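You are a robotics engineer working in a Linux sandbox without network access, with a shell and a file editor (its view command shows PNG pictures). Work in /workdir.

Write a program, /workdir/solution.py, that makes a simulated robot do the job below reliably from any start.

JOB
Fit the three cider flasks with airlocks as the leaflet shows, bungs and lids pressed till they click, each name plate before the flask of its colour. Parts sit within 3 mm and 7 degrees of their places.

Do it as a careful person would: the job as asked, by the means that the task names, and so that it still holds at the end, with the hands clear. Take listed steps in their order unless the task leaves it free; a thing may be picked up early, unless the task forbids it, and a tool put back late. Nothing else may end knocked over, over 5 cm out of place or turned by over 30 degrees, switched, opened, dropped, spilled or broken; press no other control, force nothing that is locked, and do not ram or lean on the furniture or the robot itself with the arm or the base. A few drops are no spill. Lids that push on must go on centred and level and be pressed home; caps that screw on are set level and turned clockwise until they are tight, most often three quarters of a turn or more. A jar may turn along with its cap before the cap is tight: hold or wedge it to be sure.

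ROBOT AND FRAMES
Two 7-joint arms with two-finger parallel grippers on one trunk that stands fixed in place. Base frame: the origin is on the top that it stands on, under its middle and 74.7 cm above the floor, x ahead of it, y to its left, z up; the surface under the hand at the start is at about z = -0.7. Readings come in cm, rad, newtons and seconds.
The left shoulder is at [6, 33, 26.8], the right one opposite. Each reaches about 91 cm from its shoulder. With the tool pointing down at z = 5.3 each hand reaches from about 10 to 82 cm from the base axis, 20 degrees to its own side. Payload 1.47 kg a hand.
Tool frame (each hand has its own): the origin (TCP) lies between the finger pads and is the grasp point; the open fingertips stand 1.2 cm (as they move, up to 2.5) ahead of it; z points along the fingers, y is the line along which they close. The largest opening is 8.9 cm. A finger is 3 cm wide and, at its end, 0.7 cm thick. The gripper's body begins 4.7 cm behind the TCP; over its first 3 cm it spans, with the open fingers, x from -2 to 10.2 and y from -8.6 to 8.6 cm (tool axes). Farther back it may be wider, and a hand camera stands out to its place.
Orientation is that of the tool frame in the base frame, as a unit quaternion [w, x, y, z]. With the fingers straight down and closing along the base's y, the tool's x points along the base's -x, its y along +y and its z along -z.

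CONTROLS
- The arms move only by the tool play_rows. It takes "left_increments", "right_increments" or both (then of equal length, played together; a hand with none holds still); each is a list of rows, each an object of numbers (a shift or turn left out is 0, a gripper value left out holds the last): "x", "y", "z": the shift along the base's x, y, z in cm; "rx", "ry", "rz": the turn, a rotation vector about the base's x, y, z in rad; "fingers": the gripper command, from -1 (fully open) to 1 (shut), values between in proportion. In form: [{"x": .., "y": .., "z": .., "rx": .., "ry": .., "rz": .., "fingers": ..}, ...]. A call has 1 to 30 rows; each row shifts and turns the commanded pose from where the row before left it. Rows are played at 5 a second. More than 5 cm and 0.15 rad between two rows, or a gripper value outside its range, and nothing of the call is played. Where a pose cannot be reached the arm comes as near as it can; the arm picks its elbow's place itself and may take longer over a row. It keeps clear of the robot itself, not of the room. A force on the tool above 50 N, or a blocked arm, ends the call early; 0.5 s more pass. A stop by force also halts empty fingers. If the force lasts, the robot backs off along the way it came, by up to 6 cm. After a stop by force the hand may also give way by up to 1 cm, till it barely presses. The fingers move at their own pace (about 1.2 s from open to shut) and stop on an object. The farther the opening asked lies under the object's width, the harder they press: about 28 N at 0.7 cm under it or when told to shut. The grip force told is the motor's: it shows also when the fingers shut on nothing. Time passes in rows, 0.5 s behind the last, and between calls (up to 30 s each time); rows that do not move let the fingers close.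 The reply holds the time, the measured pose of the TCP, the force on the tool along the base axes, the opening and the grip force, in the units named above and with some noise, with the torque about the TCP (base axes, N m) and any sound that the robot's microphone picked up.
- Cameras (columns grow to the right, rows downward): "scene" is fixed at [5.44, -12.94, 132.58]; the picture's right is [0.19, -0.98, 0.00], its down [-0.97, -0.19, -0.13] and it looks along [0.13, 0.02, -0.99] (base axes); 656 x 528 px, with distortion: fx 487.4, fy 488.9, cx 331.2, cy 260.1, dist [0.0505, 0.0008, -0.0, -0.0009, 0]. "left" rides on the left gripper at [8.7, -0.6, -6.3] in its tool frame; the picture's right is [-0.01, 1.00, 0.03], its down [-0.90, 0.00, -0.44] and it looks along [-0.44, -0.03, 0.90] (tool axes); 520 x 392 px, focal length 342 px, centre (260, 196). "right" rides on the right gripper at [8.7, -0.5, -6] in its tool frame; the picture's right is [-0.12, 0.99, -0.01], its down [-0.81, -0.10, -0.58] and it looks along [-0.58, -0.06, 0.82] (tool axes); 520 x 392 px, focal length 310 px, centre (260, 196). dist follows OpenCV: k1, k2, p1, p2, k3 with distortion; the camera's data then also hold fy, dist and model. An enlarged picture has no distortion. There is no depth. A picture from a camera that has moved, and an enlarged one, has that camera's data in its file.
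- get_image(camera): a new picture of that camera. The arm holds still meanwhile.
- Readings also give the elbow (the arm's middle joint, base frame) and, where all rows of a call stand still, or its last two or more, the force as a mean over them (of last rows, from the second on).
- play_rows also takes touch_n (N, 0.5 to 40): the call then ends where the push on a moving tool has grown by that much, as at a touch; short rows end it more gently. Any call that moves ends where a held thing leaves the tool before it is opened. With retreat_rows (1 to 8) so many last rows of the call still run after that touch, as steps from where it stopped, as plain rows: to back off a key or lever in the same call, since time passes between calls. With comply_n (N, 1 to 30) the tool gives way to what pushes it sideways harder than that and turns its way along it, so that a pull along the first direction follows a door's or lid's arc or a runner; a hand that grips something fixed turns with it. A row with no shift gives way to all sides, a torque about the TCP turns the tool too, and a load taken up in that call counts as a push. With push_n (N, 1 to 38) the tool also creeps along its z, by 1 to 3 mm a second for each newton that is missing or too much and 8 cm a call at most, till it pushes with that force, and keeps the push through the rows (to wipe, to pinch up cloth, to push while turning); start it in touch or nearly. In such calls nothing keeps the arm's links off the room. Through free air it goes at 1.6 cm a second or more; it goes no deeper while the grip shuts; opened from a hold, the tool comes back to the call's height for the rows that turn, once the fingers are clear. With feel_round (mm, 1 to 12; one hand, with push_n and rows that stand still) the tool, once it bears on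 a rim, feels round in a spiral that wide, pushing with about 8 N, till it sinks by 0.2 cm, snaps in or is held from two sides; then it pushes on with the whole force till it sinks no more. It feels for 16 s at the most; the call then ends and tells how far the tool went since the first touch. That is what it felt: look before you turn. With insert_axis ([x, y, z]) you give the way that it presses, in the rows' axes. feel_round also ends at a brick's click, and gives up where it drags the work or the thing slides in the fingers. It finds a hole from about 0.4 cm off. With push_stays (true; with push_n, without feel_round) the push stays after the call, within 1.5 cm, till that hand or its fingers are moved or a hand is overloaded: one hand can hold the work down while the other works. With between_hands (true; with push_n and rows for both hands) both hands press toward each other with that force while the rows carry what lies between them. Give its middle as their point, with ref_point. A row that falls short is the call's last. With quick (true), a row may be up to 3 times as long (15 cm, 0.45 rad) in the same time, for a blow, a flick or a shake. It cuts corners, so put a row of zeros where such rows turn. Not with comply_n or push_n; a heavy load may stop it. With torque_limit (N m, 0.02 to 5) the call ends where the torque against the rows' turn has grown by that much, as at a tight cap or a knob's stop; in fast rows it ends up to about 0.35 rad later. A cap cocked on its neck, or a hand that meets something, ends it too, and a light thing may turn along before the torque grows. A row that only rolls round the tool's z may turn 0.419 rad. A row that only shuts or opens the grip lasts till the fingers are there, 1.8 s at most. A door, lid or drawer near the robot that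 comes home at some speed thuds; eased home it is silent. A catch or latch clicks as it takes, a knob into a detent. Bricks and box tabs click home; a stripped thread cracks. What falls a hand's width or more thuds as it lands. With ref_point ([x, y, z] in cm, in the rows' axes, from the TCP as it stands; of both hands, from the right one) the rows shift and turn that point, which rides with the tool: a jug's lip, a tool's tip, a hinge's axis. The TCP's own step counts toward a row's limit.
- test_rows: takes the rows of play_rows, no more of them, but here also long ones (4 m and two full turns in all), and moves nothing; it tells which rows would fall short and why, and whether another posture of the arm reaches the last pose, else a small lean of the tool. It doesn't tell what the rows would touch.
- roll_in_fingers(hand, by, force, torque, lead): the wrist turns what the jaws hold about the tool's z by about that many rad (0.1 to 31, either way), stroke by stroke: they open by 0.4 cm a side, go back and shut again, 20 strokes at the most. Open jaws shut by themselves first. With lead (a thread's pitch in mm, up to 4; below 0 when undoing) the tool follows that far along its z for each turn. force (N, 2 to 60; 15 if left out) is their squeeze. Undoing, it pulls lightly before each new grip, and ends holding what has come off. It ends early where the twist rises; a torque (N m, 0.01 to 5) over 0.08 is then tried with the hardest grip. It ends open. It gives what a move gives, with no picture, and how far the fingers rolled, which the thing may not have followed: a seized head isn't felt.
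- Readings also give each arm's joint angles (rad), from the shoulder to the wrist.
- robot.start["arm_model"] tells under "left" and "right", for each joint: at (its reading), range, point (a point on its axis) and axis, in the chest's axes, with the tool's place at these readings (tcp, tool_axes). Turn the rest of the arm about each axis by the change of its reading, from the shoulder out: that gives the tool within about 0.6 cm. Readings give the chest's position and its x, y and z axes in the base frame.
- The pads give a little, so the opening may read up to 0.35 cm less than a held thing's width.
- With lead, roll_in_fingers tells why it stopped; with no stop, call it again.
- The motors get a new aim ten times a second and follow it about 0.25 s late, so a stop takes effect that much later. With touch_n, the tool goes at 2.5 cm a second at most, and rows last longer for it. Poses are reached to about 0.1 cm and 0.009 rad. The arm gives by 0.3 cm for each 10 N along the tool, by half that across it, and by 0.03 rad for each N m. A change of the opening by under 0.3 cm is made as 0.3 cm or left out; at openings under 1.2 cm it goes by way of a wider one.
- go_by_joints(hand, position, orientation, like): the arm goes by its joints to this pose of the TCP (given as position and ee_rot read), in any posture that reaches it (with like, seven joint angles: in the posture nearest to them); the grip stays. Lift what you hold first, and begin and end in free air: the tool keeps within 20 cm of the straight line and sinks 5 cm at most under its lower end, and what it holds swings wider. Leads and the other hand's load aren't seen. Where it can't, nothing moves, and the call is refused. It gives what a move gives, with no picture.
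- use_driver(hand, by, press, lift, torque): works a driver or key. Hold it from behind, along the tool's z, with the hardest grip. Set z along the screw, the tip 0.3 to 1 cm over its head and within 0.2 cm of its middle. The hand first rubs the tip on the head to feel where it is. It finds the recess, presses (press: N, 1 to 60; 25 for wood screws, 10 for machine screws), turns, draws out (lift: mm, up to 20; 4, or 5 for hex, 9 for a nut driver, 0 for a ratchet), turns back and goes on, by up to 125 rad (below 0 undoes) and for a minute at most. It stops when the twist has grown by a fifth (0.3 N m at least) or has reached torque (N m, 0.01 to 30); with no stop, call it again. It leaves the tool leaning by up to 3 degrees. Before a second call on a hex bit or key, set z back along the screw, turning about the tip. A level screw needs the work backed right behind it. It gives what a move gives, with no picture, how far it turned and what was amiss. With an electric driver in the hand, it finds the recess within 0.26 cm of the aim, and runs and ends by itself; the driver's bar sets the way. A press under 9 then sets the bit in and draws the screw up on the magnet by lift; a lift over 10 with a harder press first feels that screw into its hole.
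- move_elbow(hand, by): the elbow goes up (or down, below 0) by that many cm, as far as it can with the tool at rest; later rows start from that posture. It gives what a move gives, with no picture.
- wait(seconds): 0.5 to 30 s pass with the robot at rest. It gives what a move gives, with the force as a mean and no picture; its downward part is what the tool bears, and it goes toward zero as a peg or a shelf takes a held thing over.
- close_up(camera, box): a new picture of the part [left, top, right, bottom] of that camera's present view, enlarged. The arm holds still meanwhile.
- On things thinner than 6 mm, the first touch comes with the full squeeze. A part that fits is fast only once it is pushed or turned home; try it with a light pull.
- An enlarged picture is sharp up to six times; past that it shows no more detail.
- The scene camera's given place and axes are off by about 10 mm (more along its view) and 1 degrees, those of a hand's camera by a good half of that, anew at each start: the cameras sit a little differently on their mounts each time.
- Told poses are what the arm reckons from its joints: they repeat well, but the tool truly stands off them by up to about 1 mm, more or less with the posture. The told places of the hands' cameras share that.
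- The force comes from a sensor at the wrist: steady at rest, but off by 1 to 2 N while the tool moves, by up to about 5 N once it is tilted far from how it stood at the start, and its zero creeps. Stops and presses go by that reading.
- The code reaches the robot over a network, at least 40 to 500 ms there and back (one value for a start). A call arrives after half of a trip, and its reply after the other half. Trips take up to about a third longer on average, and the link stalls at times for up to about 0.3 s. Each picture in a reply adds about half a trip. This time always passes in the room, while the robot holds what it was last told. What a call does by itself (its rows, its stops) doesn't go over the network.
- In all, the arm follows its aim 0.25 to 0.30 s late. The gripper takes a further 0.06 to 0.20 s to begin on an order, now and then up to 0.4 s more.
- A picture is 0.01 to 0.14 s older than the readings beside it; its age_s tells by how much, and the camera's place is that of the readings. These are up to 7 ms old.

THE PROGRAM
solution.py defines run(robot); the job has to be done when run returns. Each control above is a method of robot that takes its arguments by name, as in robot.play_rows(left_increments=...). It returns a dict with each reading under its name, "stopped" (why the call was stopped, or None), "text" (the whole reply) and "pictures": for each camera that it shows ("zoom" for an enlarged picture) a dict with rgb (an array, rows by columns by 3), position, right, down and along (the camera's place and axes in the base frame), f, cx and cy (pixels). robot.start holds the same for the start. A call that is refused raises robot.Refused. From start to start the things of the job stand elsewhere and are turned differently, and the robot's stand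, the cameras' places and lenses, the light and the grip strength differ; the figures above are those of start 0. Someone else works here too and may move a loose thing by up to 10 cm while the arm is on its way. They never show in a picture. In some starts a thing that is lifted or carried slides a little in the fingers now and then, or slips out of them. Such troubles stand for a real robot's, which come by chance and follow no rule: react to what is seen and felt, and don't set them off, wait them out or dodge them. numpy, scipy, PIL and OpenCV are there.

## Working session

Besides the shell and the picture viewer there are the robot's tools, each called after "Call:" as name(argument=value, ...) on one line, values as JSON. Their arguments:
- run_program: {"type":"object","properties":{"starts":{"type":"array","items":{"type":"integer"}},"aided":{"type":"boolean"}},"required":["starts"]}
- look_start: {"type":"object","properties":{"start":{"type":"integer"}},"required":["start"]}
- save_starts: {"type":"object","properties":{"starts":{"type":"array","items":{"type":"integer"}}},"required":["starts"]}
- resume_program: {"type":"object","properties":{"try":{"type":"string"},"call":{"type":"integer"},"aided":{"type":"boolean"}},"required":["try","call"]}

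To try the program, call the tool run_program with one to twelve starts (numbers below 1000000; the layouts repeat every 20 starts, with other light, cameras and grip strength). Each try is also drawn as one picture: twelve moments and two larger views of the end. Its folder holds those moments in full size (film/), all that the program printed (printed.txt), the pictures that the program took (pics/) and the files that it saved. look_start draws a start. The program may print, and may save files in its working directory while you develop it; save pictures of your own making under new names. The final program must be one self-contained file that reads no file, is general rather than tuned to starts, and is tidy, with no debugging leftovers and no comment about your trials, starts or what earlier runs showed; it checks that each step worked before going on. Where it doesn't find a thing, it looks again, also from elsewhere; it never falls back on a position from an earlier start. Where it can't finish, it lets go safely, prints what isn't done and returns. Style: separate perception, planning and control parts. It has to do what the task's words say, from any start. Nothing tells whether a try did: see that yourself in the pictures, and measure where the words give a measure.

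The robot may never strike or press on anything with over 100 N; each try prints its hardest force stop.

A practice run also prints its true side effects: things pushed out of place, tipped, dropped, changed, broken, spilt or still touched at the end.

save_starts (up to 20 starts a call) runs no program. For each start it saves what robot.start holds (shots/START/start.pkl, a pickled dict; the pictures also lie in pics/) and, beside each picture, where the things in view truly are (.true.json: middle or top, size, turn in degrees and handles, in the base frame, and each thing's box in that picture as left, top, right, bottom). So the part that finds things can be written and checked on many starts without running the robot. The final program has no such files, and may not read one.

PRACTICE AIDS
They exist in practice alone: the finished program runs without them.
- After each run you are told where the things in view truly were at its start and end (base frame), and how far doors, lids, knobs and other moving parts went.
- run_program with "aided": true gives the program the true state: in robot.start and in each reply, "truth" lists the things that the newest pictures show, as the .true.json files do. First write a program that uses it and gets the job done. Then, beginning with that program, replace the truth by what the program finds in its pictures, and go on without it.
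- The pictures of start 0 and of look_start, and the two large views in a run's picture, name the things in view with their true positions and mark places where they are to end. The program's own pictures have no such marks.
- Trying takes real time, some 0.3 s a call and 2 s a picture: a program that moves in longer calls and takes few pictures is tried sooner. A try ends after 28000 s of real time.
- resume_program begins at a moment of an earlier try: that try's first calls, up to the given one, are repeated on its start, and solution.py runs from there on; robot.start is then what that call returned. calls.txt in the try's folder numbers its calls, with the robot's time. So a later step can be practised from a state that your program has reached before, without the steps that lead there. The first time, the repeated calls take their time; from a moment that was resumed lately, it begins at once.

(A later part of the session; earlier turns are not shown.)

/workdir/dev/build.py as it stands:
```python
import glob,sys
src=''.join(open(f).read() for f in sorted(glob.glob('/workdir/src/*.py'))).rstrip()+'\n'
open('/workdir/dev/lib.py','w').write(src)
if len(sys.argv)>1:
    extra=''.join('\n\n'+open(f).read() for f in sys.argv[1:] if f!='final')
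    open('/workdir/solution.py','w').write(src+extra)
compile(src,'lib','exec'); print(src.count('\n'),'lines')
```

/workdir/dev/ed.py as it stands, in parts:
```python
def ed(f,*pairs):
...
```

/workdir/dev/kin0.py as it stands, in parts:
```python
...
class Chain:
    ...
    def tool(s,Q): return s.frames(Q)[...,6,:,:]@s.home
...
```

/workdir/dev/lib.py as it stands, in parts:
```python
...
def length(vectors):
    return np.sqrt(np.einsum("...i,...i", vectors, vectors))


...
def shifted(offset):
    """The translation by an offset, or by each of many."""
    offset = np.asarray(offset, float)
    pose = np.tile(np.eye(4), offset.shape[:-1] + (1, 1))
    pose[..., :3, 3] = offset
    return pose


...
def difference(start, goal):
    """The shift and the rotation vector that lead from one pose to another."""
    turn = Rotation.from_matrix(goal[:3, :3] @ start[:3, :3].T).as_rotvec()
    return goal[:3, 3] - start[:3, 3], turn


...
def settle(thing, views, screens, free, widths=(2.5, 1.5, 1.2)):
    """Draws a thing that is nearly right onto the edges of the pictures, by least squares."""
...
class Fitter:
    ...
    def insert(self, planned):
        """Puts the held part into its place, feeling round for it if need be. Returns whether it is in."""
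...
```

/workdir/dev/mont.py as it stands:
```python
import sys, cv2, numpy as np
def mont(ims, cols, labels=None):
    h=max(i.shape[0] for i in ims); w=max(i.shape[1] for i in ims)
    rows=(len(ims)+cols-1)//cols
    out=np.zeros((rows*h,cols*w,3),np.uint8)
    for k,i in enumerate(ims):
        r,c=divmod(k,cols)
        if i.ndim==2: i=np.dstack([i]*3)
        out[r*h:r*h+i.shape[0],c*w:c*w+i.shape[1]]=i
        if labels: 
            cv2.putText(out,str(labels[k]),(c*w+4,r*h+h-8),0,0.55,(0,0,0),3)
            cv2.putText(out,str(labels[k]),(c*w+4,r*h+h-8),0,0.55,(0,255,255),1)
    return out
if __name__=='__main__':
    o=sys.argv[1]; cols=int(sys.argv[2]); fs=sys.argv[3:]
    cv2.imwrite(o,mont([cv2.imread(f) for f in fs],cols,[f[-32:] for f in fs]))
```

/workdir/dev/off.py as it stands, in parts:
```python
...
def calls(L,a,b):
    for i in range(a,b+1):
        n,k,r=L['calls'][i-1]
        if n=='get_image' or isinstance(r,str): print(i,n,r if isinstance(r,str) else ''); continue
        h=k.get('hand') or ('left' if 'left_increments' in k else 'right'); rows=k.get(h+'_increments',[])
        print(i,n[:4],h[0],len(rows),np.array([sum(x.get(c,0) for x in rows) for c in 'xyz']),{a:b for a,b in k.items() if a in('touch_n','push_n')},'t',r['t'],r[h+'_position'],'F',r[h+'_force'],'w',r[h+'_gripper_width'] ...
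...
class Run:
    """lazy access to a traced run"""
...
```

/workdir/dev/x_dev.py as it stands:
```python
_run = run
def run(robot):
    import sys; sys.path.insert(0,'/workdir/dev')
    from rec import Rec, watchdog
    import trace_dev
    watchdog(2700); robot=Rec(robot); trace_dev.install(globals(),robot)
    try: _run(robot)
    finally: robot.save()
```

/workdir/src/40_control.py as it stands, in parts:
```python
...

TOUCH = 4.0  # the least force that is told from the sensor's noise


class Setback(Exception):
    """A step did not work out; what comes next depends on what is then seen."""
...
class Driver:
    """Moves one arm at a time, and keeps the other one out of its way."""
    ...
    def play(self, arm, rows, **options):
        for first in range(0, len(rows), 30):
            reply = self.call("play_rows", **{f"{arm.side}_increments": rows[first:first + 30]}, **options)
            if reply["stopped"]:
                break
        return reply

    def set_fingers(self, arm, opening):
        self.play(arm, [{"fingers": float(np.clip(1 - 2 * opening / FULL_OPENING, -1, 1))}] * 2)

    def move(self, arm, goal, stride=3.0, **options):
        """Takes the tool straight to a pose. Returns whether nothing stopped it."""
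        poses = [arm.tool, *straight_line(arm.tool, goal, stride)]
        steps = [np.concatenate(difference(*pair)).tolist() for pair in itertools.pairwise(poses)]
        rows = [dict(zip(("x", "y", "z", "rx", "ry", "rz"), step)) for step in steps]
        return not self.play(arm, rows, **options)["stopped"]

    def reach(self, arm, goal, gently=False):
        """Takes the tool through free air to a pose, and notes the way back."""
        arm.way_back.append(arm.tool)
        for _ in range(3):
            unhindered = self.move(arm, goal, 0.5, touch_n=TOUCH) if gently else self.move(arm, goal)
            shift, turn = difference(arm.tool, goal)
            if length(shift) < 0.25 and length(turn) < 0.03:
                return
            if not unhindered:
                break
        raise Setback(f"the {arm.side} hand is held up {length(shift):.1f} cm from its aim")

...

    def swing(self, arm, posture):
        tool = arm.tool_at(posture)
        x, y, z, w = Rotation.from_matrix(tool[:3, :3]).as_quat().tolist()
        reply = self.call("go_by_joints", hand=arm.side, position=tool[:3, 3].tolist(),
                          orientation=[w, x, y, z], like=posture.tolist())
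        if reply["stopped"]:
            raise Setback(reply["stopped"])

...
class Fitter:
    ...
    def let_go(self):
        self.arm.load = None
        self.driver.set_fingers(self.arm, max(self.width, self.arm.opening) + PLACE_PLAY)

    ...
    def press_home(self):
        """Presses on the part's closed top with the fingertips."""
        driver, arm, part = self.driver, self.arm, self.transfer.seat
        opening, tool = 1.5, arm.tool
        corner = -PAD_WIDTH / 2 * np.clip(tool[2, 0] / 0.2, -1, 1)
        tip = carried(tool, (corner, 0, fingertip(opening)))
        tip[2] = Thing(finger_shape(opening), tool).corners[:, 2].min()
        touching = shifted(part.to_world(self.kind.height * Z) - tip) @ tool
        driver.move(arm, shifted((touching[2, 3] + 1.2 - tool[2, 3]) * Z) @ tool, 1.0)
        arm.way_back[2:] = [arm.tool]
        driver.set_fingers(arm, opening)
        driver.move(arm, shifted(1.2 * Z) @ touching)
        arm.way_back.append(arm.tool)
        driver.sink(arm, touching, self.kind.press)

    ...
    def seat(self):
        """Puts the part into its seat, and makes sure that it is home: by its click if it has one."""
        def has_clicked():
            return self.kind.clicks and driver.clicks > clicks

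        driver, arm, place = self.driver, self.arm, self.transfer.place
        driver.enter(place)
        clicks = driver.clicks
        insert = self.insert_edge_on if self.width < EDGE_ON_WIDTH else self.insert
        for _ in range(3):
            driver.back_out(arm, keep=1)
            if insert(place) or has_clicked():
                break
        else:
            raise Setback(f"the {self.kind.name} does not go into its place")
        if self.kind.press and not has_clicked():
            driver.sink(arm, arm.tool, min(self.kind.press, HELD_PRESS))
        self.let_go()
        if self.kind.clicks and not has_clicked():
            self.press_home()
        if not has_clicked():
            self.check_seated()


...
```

```bash
cd /workdir; cat dev/off.py; cat dev/rec.py; cat dev/dry.py; cat dev/ed.py
```

```text
import sys,pickle,time,glob,re; sys.path.insert(0,'/workdir/dev')
from lib import *
import lib
from mont import mont
np.set_printoptions(suppress=True,precision=2,linewidth=170)
def load(run,sel=None):
    L=pickle.load(open(run+'/log.pkl','rb')); A={s:Arm(s,L['start']) for s in('left','right')}; V=[]; T={}
    for i,l in enumerate(L['log']):
        if sel is not None and i not in sel: continue
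        for a in A.values(): a.read(l['state'])
        a=A[l['cam']]; o=A['left' if l['cam']=='right' else 'right']
        v=View(l['pic'],a,np.vstack([MAST,a.link_spheres(a.posture),o.spheres(o.posture)])); v.tag=l['tag']; v.truth=l.get('truth'); v.state=l['state']; V.append(v)
        for t in l.get('truth') or []: T[t['name'],tuple(np.round(t['centre'][:2]))]=t
    return A,V,list(T.values())
def draw(v,things,screens=(),k=1,mask=False):
    im=cv2.resize(v.rgb[...,::-1].astype(np.uint8),None,fx=k,fy=k,interpolation=cv2.INTER_CUBIC if k>1 else cv2.INTER_AREA)
    if mask: cv2.drawContours(im,cv2.findContours(cv2.resize(np.uint8(np.isfinite(v.robot_distance)),None,fx=k,fy=k),1,1)[0],-1,(255,255,0),1)
    for t in things:
        if t is None: continue
        if not any(s.spacing for s in t.shape.solids): P=t.to_world(np.linspace((-100,0,0),(100,0,0),200))
        else: P,_=t.edges(v.eye)
        P=P[v.shows(P,[s for s in screens if s is not t])]
        for u in (v.project(P)+.5)*k-.5: cv2.circle(im,tuple(np.int32(u*16).tolist()),12 if k>1 else 8,(255,0,255),-1,cv2.LINE_AA,4)
    return im
def crop(v,t,things,size=200,screens=()):
    c=v.project(t.middle); r=max(12,1.35*t.radius*v.focal/length(t.middle-v.eye)); k=size/2/r
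    M=np.array([[k,0,size/2-k*c[0]],[0,k,size/2-k*c[1]]]); im=cv2.warpAffine(v.rgb[...,::-1].astype(np.uint8),M,(size,size),flags=cv2.INTER_CUBIC)
    for t in things:
        P,_=t.edges(v.eye); P=P[v.shows(P,[s for s in (*screens,v.fingers) if s.shape is not t.shape])]
        for u in v.project(P)@M[:,:2].T+M[:,2]: cv2.circle(im,tuple(np.int32(u*16).tolist()),10,(255,0,255),-1,cv2.LINE_AA,4)
    return im
def err(a): s,t=difference(np.eye(4),a.mount_error); return np.r_[s,np.degrees(t)]
def yaw(t): return np.degrees(np.arctan2(t.pose[1,0],t.pose[0,0]))
def save(ims,cols,labels=None,f='a'): cv2.imwrite(f'/workdir/tmp/{f}.jpg',mont(ims,cols,labels))
NAMES={'airlock cup':CUP,'airlock bell':BELL,'rubber bung':BUNG,'airlock lid':LID,'red name plate':PLATES[0],'yellow name plate':PLATES[1],'green name plate':PLATES[2],'slotted block':BLOCK,'airlock rest':REST}
SCALES={0:1.065,1:.923,2:.981,3:.959,4:1.013,5:1.032,6:.933,7:.928,8:.959,9:1.076,10:.928,11:1.004,12:.946,13:1.047,14:1.0,15:1.043,16:1.0,17:.975,18:.969,19:1.004}
def true_things(T,s):
    out=[]
    for t in T:
        if t['name'] in NAMES and t['tilt']<3:
            out.append(Thing(NAMES[t['name']],shifted((*t['centre'][:2],t['foot_top_z'][0]))@turned(Z,np.radians(t['yaw'])),s))
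    return out
def surveys(): return sorted(glob.glob('/workdir/runs/01[234]_*'),key=lambda r:int(r.split('start')[-1])%20)
def thing_of(t,s,table):
    n=t['name']; Y_=turned(Z,np.radians(t['yaw']))
    if n=='leaflet': return Thing(LEAFLET,shifted((*t['centre'][:2],table))@Y_@shifted((0,-t['size'][1]/2,0)),t['size'][0]/43)
    sh=NAMES[n]
    return Thing(sh,shifted(t['centre'])@Y_@turned(X,np.radians(t['tilt']))@shifted(-s*sh.middle),s)
def true_world(n,run=None):
    A,V,T=load(run or surveys()[n]); P,s,E=pickle.load(open('/workdir/data/racks.pkl','rb'))[n]
    for k in A: A[k].mount_error=E[k]
    w=World(Thing(RACK,P,s)); w.fixtures=[Thing(WALL,P),Thing(MAST_FOOT,np.eye(4))]+[Thing(ARM_FOOT,shifted((*a.shoulder[:2],0))) for a in A.values()]
    dz=w.table-np.median([t['foot_top_z'][0] for t in T if 'plate' not in t['name']])
    for t in T:
        th=thing_of(t,s,w.table-dz); th.pose=shifted(dz*Z)@th.pose; w.loose.append(th)
    return w,A,V
def tilt(g): return int(round(np.degrees(np.arccos(np.clip(-g.pose[2,2],-1,1))*(1 if g.pose[2,0]<0 else -1))))
SH={s.name:s for s in (RACK,BLOCK,REST,LEAFLET,ARM_FOOT,WALL,*KINDS)}
def full_world(n):
    """true world, completed by found furniture and the found direction of lying cups"""
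    w,A,V=true_world(n)
    for name,P,s in pickle.load(open(f'/workdir/data/found{n}.pkl','rb')):
        t=Thing(SH[name],P,s)
        if t.shape not in KINDS and w.missing(t.shape) and (n,t.shape)!=(14,REST): w.loose.append(t)
        for p in w.parts(CUP):
            if t.shape is CUP and not is_upright(p) and length(p.middle-t.middle)<1.5 and p.pose[:3,2]@P[:3,2]<0: p.pose=shifted(p.middle)@turned(Z,np.pi)@shifted(-p.middle)@p.pose
    for a in A.values(): a.parking=parking(w,a)
    return w,A,V
SH[MAST_FOOT.name]=MAST_FOOT
def replay(run,call):
    """world as last dumped before a call, the arms, and the views by call number"""
    run=glob.glob(f'/workdir/runs/{run}*')[0]; L=pickle.load(open(run+'/log.pkl','rb')); A,V,_=load(run); W=L['worlds']; D=W[max([k for k in W if k<=call] or [min(W)])]
    mk=lambda t:Thing(SH[t[0]],t[1],t[2]); w=World(mk(D['rack'])); w.loose=[mk(t) for t in D['loose']]
    w.fixtures=[Thing(ARM_FOOT,shifted((*a.shoulder[:2],0))) for a in A.values()]+[Thing(MAST_FOOT,np.eye(4)),Thing(WALL,w.rack.pose)]
    for n,i in D['fitted']: w.fitted[SH[n],i]=w.seat(SH[n],i)
    st=[c[2] for c in L['calls'][:call] if 'left_position' in c[2]][-1]
    for k,a in A.items(): a.mount_error=D['mount'][k]; a.parking=parking(w,a); a.read(st)
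    return w,A,{int(v.tag[1:]):v for v in V},L
def calls(L,a,b):
    for i in range(a,b+1):
        n,k,r=L['calls'][i-1]
        if n=='get_image' or isinstance(r,str): print(i,n,r if isinstance(r,str) else ''); continue
        h=k.get('hand') or ('left' if 'left_increments' in k else 'right'); rows=k.get(h+'_increments',[])
        print(i,n[:4],h[0],len(rows),np.array([sum(x.get(c,0) for x in rows) for c in 'xyz']),{a:b for a,b in k.items() if a in('touch_n','push_n')},'t',r['t'],r[h+'_position'],'F',r[h+'_force'],'w',r[h+'_gripper_width'],r[h+'_gripper_force'],(r['stopped'] or '')[:90],r.get('heard',''))
def tl(p): return int(round(np.degrees(np.arccos(p.pose[2,2].clip(-1,1)))))
class Run:
    """lazy access to a traced run"""
    def __init__(s,run):
        s.dir=glob.glob(f'/workdir/runs/{run}*')[0]; s.L=L=pickle.load(open(s.dir+'/log.pkl','rb')); s.txt=open(s.dir+'/printed.txt').read()
        s.A={k:Arm(k,L['start']) for k in('left','right')}; s.logs={int(l['tag'][1:]):l for l in L['log']}
    def world(s,call):
        W=s.L['worlds']; D=W[max([k for k in W if k<=call] or [min(W)])]; mk=lambda t:Thing(SH[t[0]],t[1],t[2]); w=World(mk(D['rack'])); w.loose=[mk(t) for t in D['loose']]
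        w.fixtures=[Thing(ARM_FOOT,shifted((*a.shoulder[:2],0))) for a in s.A.values()]+[Thing(MAST_FOOT,np.eye(4)),Thing(WALL,w.rack.pose)]
        for n,i in D['fitted']: w.fitted[SH[n],i]=w.seat(SH[n],i)
        for k,a in s.A.items(): a.mount_error=D['mount'][k]
        return w
    def arms(s,call):
        w=s.world(call); st=[c[2] for c in s.L['calls'][:call] if 'left_position' in c[2]][-1]
        for a in s.A.values(): a.parking=parking(w,a); a.read(st)
        return list(s.A.values())
    def view(s,c):
        l=s.logs[c]
        for a in s.A.values(): a.read(l['state'])
        a=s.A[l['cam']]; o=s.A['left' if l['cam']=='right' else 'right']
        v=View(l['pic'],a,np.vstack([MAST,a.link_spheres(a.posture),o.spheres(o.posture)])); v.truth=l.get('truth'); return v
    def pics(s,cs,cols=3,k=.8): save([cv2.resize(s.logs[c]['pic']['rgb'][...,::-1],None,fx=k,fy=k,interpolation=cv2.INTER_AREA) for c in cs],cols,cs)
    def lines(s,name): return [(int(m[1]),SH[m[2]],np.array(m[3].split(),float),int(m[4])) for m in re.finditer(rf'^ *(\d+) +\d+ {name} (.*?)@\[(.*?)\]/(\d+)',s.txt,re.M)]
import pickle, time, numpy as np, cv2
def watchdog(sec):
    import signal, faulthandler
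    def h(*a): raise KeyboardInterrupt('watchdog')
    try: signal.signal(signal.SIGALRM,h); signal.alarm(int(sec))
    except ValueError: pass
    faulthandler.dump_traceback_later(sec+60,exit=True,file=open('watchdog.txt','w'))
class Rec:
    """records every call and reply"""
    def __init__(s,r):
        s.r=r; s.start=r.start; s.Refused=r.Refused; s.calls=[]; s.last=r.start; s.log=[]; s.wall=0; s.t0=time.time(); s.resumed=None
        if r.start.get('t',1)>0.5:
            s.resumed=R=pickle.load(open('/workdir/tmp/resume.pkl','rb')); s.calls=[('old',{},'')]*R['call']
            s.start={**R['start'],**s.wait(seconds=0.5)}; s.start['pictures']={c:s.get_image(camera=c)['pictures'][c] for c in('left','right')}
    def __getattr__(s,n):
        def f(**k):
            t=time.time()
            try: r=getattr(s.r,n)(**k)
            except s.Refused as e:
                print('  # refused',n,e); s.calls.append((n,k,str(e))); raise
            finally: s.wall+=time.time()-t
            s.calls.append((n,k,r))
            if 'left_position' in r: s.last=r
            if n=='go_by_joints':
                q=np.array(r[k['hand']+'_joint angles'])
                if abs(q-k['like']).max()>0.12 or r['stopped']: print('  # joints off',len(s.calls),k['hand'],np.round(k['like'],2),q.round(2),r['stopped'])
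            if n=='play_rows' and r['stopped'] and 'as was asked' not in r['stopped']: print('  # stop',len(s.calls),r['stopped'][:150])
            if r.get('heard'): print('  # heard',len(s.calls),r['heard'])
            for p in (r.get('pictures') or {}).values():
                s.log.append(dict(cam=k['camera'],tag=f'c{len(s.calls)}',pic=p,state={a:b for a,b in s.last.items() if a not in('pictures','text')},truth=r.get('truth')))
            return r
        return f
    def save(s):
        print(f'  # calls {len(s.calls)} pics {len(s.log)} sim {s.last["t"]:.0f} robot wall {s.wall:.0f} own {time.time()-s.t0-s.wall:.0f}')
        pickle.dump(dict(start=s.start,log=s.log,calls=s.calls,worlds=s.__dict__.get('worlds')),open('log.pkl','wb'))
"""logic test without pictures or physics"""
from mock import *
from rec import Rec, watchdog
import trace_dev
n=int(sys.argv[1]); watchdog(400)
W,A,V=full_world(n); G=lib.__dict__; m=Mock(surveys()[n]); robot=Rec(m)
G['find_rack']=lambda *a:W.rack; G['calibrate']=lambda r,*a,**k:r; G['match_plates']=lambda *a:PLATES
def ts(w,v):
    if not w.loose and not w.fitted: w.loose+=W.loose
    return {}
G['take_stock']=ts; G['follow_up']=lambda *a:None; G['find_held']=G['find_standing']=lambda p,*v:p; G['rack_offset']=lambda *a:np.eye(4); G['find_seated']=lambda s,*a:s
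def sink(d,a,g,f): d.move(a,g); d.clicks+=f>35; return 0.0
Driver.sink=sink; sf=Driver.set_fingers
def fingers(d,a,o):
    grip=sys._getframe(2).f_code.co_name=='grip' and len(a.way_back)>1
    m.state[a.side+'_gripper_force']=20*grip; sf(d,a,o+(sys._getframe(2).f_locals['self'].kind.squeeze if grip else 0))
Driver.set_fingers=fingers
trace_dev.install(G,robot); t=time.time(); lib.run(robot); print(len(robot.calls),time.time()-t)
def ed(f,*pairs):
    f='/workdir/src/'+f if '/' not in f else f; s=open(f).read()
    for a,b in zip(pairs[::2],pairs[1::2]):
        if isinstance(a,tuple):
            i=s.index(a[0]); j=s.index(a[1],i+1) if a[1] else len(s); s=s[:i]+b+s[j:]
        else:
            assert s.count(a)==1,(s.count(a),a); s=s.replace(a,b)
    open(f,'w').write(s)
```

```bash
cd /workdir/tmp; cat > t1.py <<'E'
import sys; sys.path.insert(0,'/workdir/dev')
from off import *
R=Run('024_start112')
calls(R.L,163,180)
for i in (169,170,171,172): print(i,R.L['calls'][i-1][2]['text'][:700],'\n')
print([k for k in R.L['calls'][170][2]])
E
python t1.py
```

```text
163 go_b l 0 [0 0 0] {} t 331.0 [28.92, -15.71, 35.8] F [0.3, 0.2, 0.0] w 3.48 27.8  
164 play l 5 [ 4.35 -8.93 -7.21] {} t 332.8 [33.32, -24.59, 28.67] F [0.3, 0.0, 0.3] w 3.48 27.9  
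165 play l 3 [-0.05 -0.05 -6.78] {} t 334.2 [33.33, -24.59, 21.82] F [0.3, 0.0, 0.1] w 3.48 28.2  
166 get_image 
167 play l 1 [-0.09 -0.04  0.18] {} t 335.6 [33.13, -24.64, 22.01] F [0.3, 0.0, -0.3] w 3.48 28.6  
168 play l 15 [ 0.11  0.01 -3.59] {'touch_n': 4.0} t 339.0 [33.27, -24.64, 19.25] F [0.2, 0.1, 0.0] w 3.91 28.3 stopped in row 13 (left hand): the force on the tool changed by as much as was asked; the  
169 play l 10 [ 0.    0.   -2.46] {'touch_n': 28.0} t 341.7 [33.41, -24.87, 18.68] F [-3.5, 8.1, 23.5] w 3.91 28.1  
170 play l 2 [0 0 0] {} t 343.5 [33.39, -24.87, 18.69] F [0.4, 0.2, 0.2] w 4.61 0.1  
171 play l 3 [0.   0.   2.83] {} t 344.9 [33.29, -24.68, 19.55] F [0.1, -0.1, 0.2] w 4.61 0.1  
172 play l 2 [0 0 0] {} t 346.4 [33.29, -24.67, 19.53] F [0.0, 0.0, 0.1] w 3.91 27.7  
173 play l 1 [-0.01 -0.04  1.99] {} t 347.6 [33.28, -24.67, 21.6] F [0.2, 0.3, -0.2] w 3.91 28.0  
174 play l 19 [-0.   -0.04 -4.58] {'touch_n': 40} t 352.1 [33.4, -24.85, 18.91] F [-3.2, 7.0, 23.6] w 3.89 28.0  
175 play l 1 [-0.12  0.18  2.69] {} t 353.3 [33.24, -24.66, 19.74] F [2.3, -4.7, 0.7] w 3.79 28.0  
176 play l 1 [ 0.05 -0.02 -0.19] {} t 354.2 [33.24, -24.66, 19.74] F [1.6, -2.9, 2.4] w 3.79 27.6  
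177 play l 3 [0.08 0.07 8.93] {} t 355.8 [33.31, -24.43, 28.49] F [0.3, 0.1, 0.1] w 3.79 28.1  
178 get_image 
179 play l 5 [-4.39  8.72  7.31] {} t 358.1 [28.87, -15.73, 35.7] F [0.3, 0.5, -0.2] w 3.79 27.7  
180 go_b l 0 [0 0 0] {} t 361.5 [50.67, 41.56, 55.41] F [0.0, 0.0, -0.1] w 3.79 28.1  
169 t: 341.7
left_position: [33.41, -24.87, 18.68]
left_ee_rot: [0.001, 0.855, -0.518, 0.007]
left_force: [-3.5, 8.1, 23.5]
left_wrist_torque: [0.17, 0.17, 0.09]
left_gripper_width: 3.91
left_gripper_force: 28.1
left_joint angles: [1.096, 0.621, 0.049, 1.297, -0.037, 1.213, 0.061]
left_elbow: [15.5, 13.91, 47.6]
right_position: [12.68, -70.57, 62.05]
right_ee_rot: [0.085, 0.759, -0.637, 0.103]
right_force: [0.2, 0.2, -0.2]
right_wrist_torque: [-0.04, 0.04, 0.0]
right_gripper_width: 1.44
right_gripper_force: 0.0
right_joint angles: [-1.312, -0.099, -0.068, 1.0, -0.01, 1.974, 0.009]
right_elbow: [6.2, -35.3, 56.51]
left joints allow a turn about the tool's z of: [3.316, -3.316]
chest position: [-0 

170 t: 343.5
left_position: [33.39, -24.87, 18.69]
left_ee_rot: [0.0, 0.855, -0.518, 0.007]
left_force: [0.4, 0.2, 0.2]
left_mean force: [0.19, 0.26, 0.35]
left_wrist_torque: [-0.05, 0.06, 0.0]
left_gripper_width: 4.61
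left_gripper_force: 0.1
left_joint angles: [1.096, 0.62, 0.051, 1.299, -0.038, 1.213, 0.061]
left_elbow: [15.5, 13.91, 47.6]
right_position: [12.7, -70.59, 62.03]
right_ee_rot: [0.086, 0.759, -0.637, 0.102]
right_force: [0.5, 0.1, -0.3]
right_mean force: [0.28, 0.01, -0.2]
right_wrist_torque: [-0.02, 0.08, 0.0]
right_gripper_width: 1.44
right_gripper_force: 0.1
right_joint angles: [-1.312, -0.099, -0.068, 1.0, -0.01, 1.974, 0.009]
right_elbow: [6.2, -35.3, 56.51]
left joints allow 

171 t: 344.9
left_position: [33.29, -24.68, 19.55]
left_ee_rot: [-0.003, 0.855, -0.518, 0.003]
left_force: [0.1, -0.1, 0.2]
left_wrist_torque: [0.0, 0.02, 0.0]
left_gripper_width: 4.61
left_gripper_force: 0.1
left_joint angles: [1.094, 0.618, 0.054, 1.274, -0.04, 1.25, 0.061]
left_elbow: [15.49, 14.0, 47.7]
right_position: [12.7, -70.59, 62.03]
right_ee_rot: [0.086, 0.759, -0.637, 0.102]
right_force: [0.3, 0.0, -0.1]
right_wrist_torque: [0.0, 0.07, 0.0]
right_gripper_width: 1.44
right_gripper_force: 0.1
right_joint angles: [-1.312, -0.099, -0.068, 1.0, -0.01, 1.974, 0.009]
right_elbow: [6.2, -35.3, 56.51]
left joints allow a turn about the tool's z of: [3.316, -3.316]
chest position: [-0.0, -0.0 

172 t: 346.4
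left_position: [33.29, -24.67, 19.53]
left_ee_rot: [-0.003, 0.855, -0.518, 0.002]
left_force: [0.0, 0.0, 0.1]
left_mean force: [0.16, -0.07, 0.18]
left_wrist_torque: [-0.01, 0.03, -0.01]
left_gripper_width: 3.91
left_gripper_force: 27.7
left_joint angles: [1.094, 0.618, 0.054, 1.274, -0.04, 1.25, 0.061]
left_elbow: [15.49, 14.0, 47.7]
right_position: [12.7, -70.59, 62.03]
right_ee_rot: [0.086, 0.759, -0.637, 0.102]
right_force: [0.4, 0.3, -0.1]
right_mean force: [0.26, 0.02, -0.23]
right_wrist_torque: [-0.04, 0.07, 0.0]
right_gripper_width: 1.44
right_gripper_force: 0.1
right_joint angles: [-1.312, -0.099, -0.068, 1.0, -0.01, 1.974, 0.009]
right_elbow: [6.2, -35.3, 56.51]
left joint 

['stopped', 'text', 't', 'left_position', 'left_ee_rot', 'left_force', 'left_wrist_torque', 'left_gripper_width', 'left_gripper_force', 'left_joint angles', 'left_elbow', 'right_position', 'right_ee_rot', 'right_force', 'right_wrist_torque', 'right_gripper_width', 'right_gripper_force', 'right_joint angles', 'right_elbow', "left joints allow a turn about the tool's z of", 'chest position', 'chest axes', 'truth', 'pictures']
```

```bash
cd /workdir/tmp; cat > t1.py <<'E'
import sys; sys.path.insert(0,'/workdir/dev')
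from off import *
R=Run('024_start112')
for i in (168,169,170,171,172,174,175,176): 
    t=R.L['calls'][i-1][2]['text']; print(i,[l[:300] for l in t.split('\n') if not l.startswith(('left_','right_','chest','t:','truth','left joints'))])
# all sinks in the recent runs: commanded, travelled, force, stopped
for run in ('024_start112','024_start110','024_start101','023_start103','023_start115'):
    R=Run(run); C=R.L['calls']; print(run)
    for i,(n,k,r) in enumerate(C):
        if k.get('touch_n',0)>=20:
            h='left' if 'left_increments' in k else 'right'; p=[c[2] for c in C[:i] if 'left_position' in c[2]][-1]
            print('  ',i+1,h[0],k['touch_n'],'cmd %.2f'%sum(x['z'] for x in k[h+'_increments']),'got %.2f'%(r[h+'_position'][2]-p[h+'_position'][2]),'dt %.1f'%(r['t']-p['t']),r[h+'_force'],r[h+'_gripper_width'],(r['stopped'] or '')[:20],r.get('heard'))
E
python t1.py
```

```text
168 ["stopped in row 13 (left hand): the force on the tool changed by as much as was asked; the commanded pose now lies on the row's line, as far along as the tool got"]
169 []
170 []
171 []
172 []
174 []
175 []
176 []
024_start112
   169 l 28.0 cmd -2.46 got -0.57 dt 2.7 [-3.5, 8.1, 23.5] 3.91  None
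   174 l 40 cmd -4.58 got -2.69 dt 4.5 [-3.2, 7.0, 23.6] 3.89  None
   256 l 28.0 cmd -2.46 got -0.04 dt 2.7 [1.1, 0.2, 0.9] 3.79 stopped in row 10 (l None
   261 l 40 cmd -4.44 got -1.13 dt 4.2 [0.6, 0.8, 1.0] 1.37 stopped in row 17 (l snap
   287 r 28.0 cmd -2.46 got -0.28 dt 2.4 [3.0, -0.1, -1.4] 3.91 stopped in row 8 (ri None
   292 r 40 cmd -4.56 got -1.19 dt 3.5 [0.0, -0.2, -0.6] 1.51 stopped in row 14 (r snap
   331 l 28.0 cmd -2.46 got -0.31 dt 2.7 [-2.1, 7.4, 22.1] 3.96  None
   336 l 40 cmd -4.45 got -2.31 dt 4.4 [-1.7, 6.6, 21.6] 3.96  None
   582 r 28.0 cmd -2.46 got -0.10 dt 2.3 [-0.5, -0.9, 1.5] 3.89 stopped in row 8 (ri snap
024_start110
   174 l 28.0 cmd -2.46 got -0.43 dt 2.5 [1.1, -2.7, 1.5] 3.8 stopped in row 10 (l None
   179 l 40 cmd -4.53 got -1.19 dt 3.7 [-0.9, 0.9, 1.7] 1.52 stopped in row 14 (l snap
   203 l 28.0 cmd -2.46 got -0.59 dt 2.5 [3.0, -1.5, -1.0] 3.93 stopped in row 10 (l snap
   229 l 28.0 cmd -2.46 got -0.61 dt 2.1 [1.5, -0.2, -3.3] 3.87 stopped in row 8 (le snap
   409 r 28.0 cmd -2.46 got -0.09 dt 2.3 [0.7, -0.2, 0.8] 4.04 stopped in row 9 (ri snap
   444 l 28.0 cmd -2.46 got 0.00 dt 2.3 [-1.3, 0.5, 2.3] 3.64 stopped in row 9 (le None
   449 l 40 cmd -4.46 got -0.86 dt 3.6 [0.0, 0.9, 2.8] 0.52 stopped in row 15 (l snap
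   476 l 28.0 cmd -2.46 got -0.11 dt 2.0 [-2.1, 0.7, 1.6] 3.87 stopped in row 7 (le snap
024_start101
   133 l 28.0 cmd -2.46 got -0.47 dt 2.6 [2.3, -0.6, 0.0] 3.84 stopped in row 10 (l None
   138 l 40 cmd -4.48 got -1.20 dt 3.6 [-1.0, 0.1, 1.5] 1.43 stopped in row 15 (l snap
   161 l 28.0 cmd -2.46 got -0.94 dt 2.9 [2.3, 0.2, 0.1] 3.84 stopped in row 10 (l snap
   189 r 28.0 cmd -2.46 got -0.02 dt 2.4 [1.0, 1.1, 1.2] 3.69 stopped in row 9 (ri None
   194 r 40 cmd -4.45 got -1.12 dt 3.9 [0.0, -0.1, 2.2] 1.52 stopped in row 17 (r snap
   384 l 28.0 cmd -2.46 got -0.10 dt 2.4 [-0.5, -0.4, 1.1] 3.81 stopped in row 9 (le snap
   407 l 28.0 cmd -2.46 got -0.11 dt 2.6 [-1.3, 0.5, 0.8] 4.03 stopped in row 10 (l snap
   430 l 28.0 cmd -2.46 got -0.08 dt 2.3 [-0.2, -0.8, 1.0] 4.09 stopped in row 8 (le snap
023_start103
   334 l 28.0 cmd -2.46 got -0.38 dt 3.0 [-3.7, 8.9, 23.4] 3.92  snap
   360 r 28.0 cmd -2.46 got -0.52 dt 2.6 [3.7, 1.4, -3.6] 3.96 stopped in row 8 (ri snap
   397 r 28.0 cmd -2.46 got -0.17 dt 2.3 [-1.1, -0.4, 0.4] 4.04 stopped in row 7 (ri None
   402 r 40 cmd -4.51 got -1.26 dt 3.8 [-2.4, 1.0, 3.6] 1.44 stopped in row 14 (r snap
   576 l 28.0 cmd -2.46 got -0.11 dt 3.0 [-2.9, 10.2, 25.7] 4.0  snap
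   601 l 28.0 cmd -2.46 got -0.10 dt 2.9 [-0.8, 0.7, 0.3] 3.92 stopped in row 10 (l snap
   626 r 28.0 cmd -2.46 got -0.08 dt 2.3 [-0.3, 0.5, 0.7] 4.0 stopped in row 7 (ri snap
023_start115
   360 r 28.0 cmd -2.46 got 0.00 dt 2.1 [-1.0, 0.3, 1.3] 4.18 stopped in row 7 (ri None
   365 r 40 cmd -4.45 got -1.09 dt 3.5 [-0.9, 0.5, 1.8] 1.4 stopped in row 14 (r snap
   389 r 28.0 cmd -2.46 got -0.18 dt 2.2 [-0.3, 0.5, 0.6] 4.21 stopped in row 7 (ri snap
   413 r 28.0 cmd -2.46 got -0.20 dt 2.3 [0.3, -2.4, 0.1] 4.36 stopped in row 7 (ri None
   418 r 40 cmd -4.48 got -1.12 dt 3.6 [-0.7, 0.8, 1.3] 1.44 stopped in row 14 (r snap
   586 r 28.0 cmd -2.46 got -0.11 dt 2.3 [0.1, -0.6, 0.7] 4.21 stopped in row 7 (ri snap
   609 r 28.0 cmd -2.46 got -0.09 dt 2.4 [0.7, -0.6, 1.2] 4.25 stopped in row 8 (ri snap
```

```bash
cd /workdir; rm -rf tmp/src_ctx9; cp -r src tmp/src_ctx9
cat > tmp/e.py <<'E'
import sys; sys.path.insert(0,'/workdir/dev')
from ed import ed
ed('40_control.py',
('    def reach(self, arm, goal, gently=False):','    def swing('),
'''    def settle(self, arm, goal, gently=False, play=0.25):
        """Takes the tool through free air to a pose, and makes sure that it gets there."""
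        for _ in range(3):
            unhindered = self.move(arm, goal, 0.5, touch_n=TOUCH) if gently else self.move(arm, goal)
            shift, turn = difference(arm.tool, goal)
            if length(shift) < play and length(turn) < 0.12 * play:
                return
            if not unhindered:
                break
        raise Setback(f"the {arm.side} hand is held up {length(shift):.1f} cm from its aim")

    def reach(self, arm, goal, gently=False):
        """The same on the way down to a part or a place, noting the way back."""
        arm.way_back.append(arm.tool)
        self.settle(arm, goal, gently)

    def back_out(self, arm, keep=0):
        """Retraces the way by which the hand has come down, but for its first so many legs."""
        for goal in arm.way_back[keep:][::-1]:
            self.settle(arm, goal, play=0.8)
            arm.way_back.pop()

    def sink(self, arm, goal, force):
        """Goes down through a pose until a force is met. Returns how far above the pose the tool ends.

        If the force is not met, what the arm has not followed of the move is taken back.
        """
        aim = shifted(-(0.4 + force / LEAST_STIFFNESS) * Z) @ goal
        if self.move(arm, aim, 0.25, touch_n=force):
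            self.play(arm, [{"z": (arm.tool[2, 3] - aim[2, 3]).item() / 3}] * 3)
        return arm.tool[2, 3] - goal[2, 3]

''',
'''TOUCH = 4.0  # the least force that is told from the sensor's noise
''','''TOUCH = 4.0  # the least force that is told from the sensor's noise
LEAST_STIFFNESS = 10.0  # of an outstretched arm, in N for each cm
''',
'''        driver.move(arm, shifted((touching[2, 3] + 1.2 - tool[2, 3]) * Z) @ tool, 1.0)
        arm.way_back[2:] = [arm.tool]
        driver.set_fingers(arm, opening)
        driver.move(arm, shifted(1.2 * Z) @ touching)
        arm.way_back.append(arm.tool)
''','''        driver.settle(arm, shifted((touching[2, 3] + 1.2 - tool[2, 3]) * Z) @ tool)
        arm.way_back[2:] = [arm.tool]
        driver.set_fingers(arm, opening)
        if arm.is_gripping:
            self.let_go()
            raise Setback(f"the {self.kind.name} stands too high to be pressed")
        driver.settle(arm, shifted(1.2 * Z) @ touching)
        arm.way_back.append(arm.tool)
''',
'''        if self.kind.clicks and not has_clicked():
            self.press_home()
''','''        if self.kind.clicks and not has_clicked():
            with suppress(Setback):
                self.press_home()
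''')
E
python tmp/e.py; python dev/build.py dev/x_dev.py; cd tmp; timeout 500 python ../dev/dry.py 0 | tail -4
```

```text
2356 lines
 423    0 sink 40 -> 0.00 side [-0.02  0.  ] clicks 6 
 423    0 press_home None clicks 6 
All three flasks are fitted.
428 15.418022871017456
```

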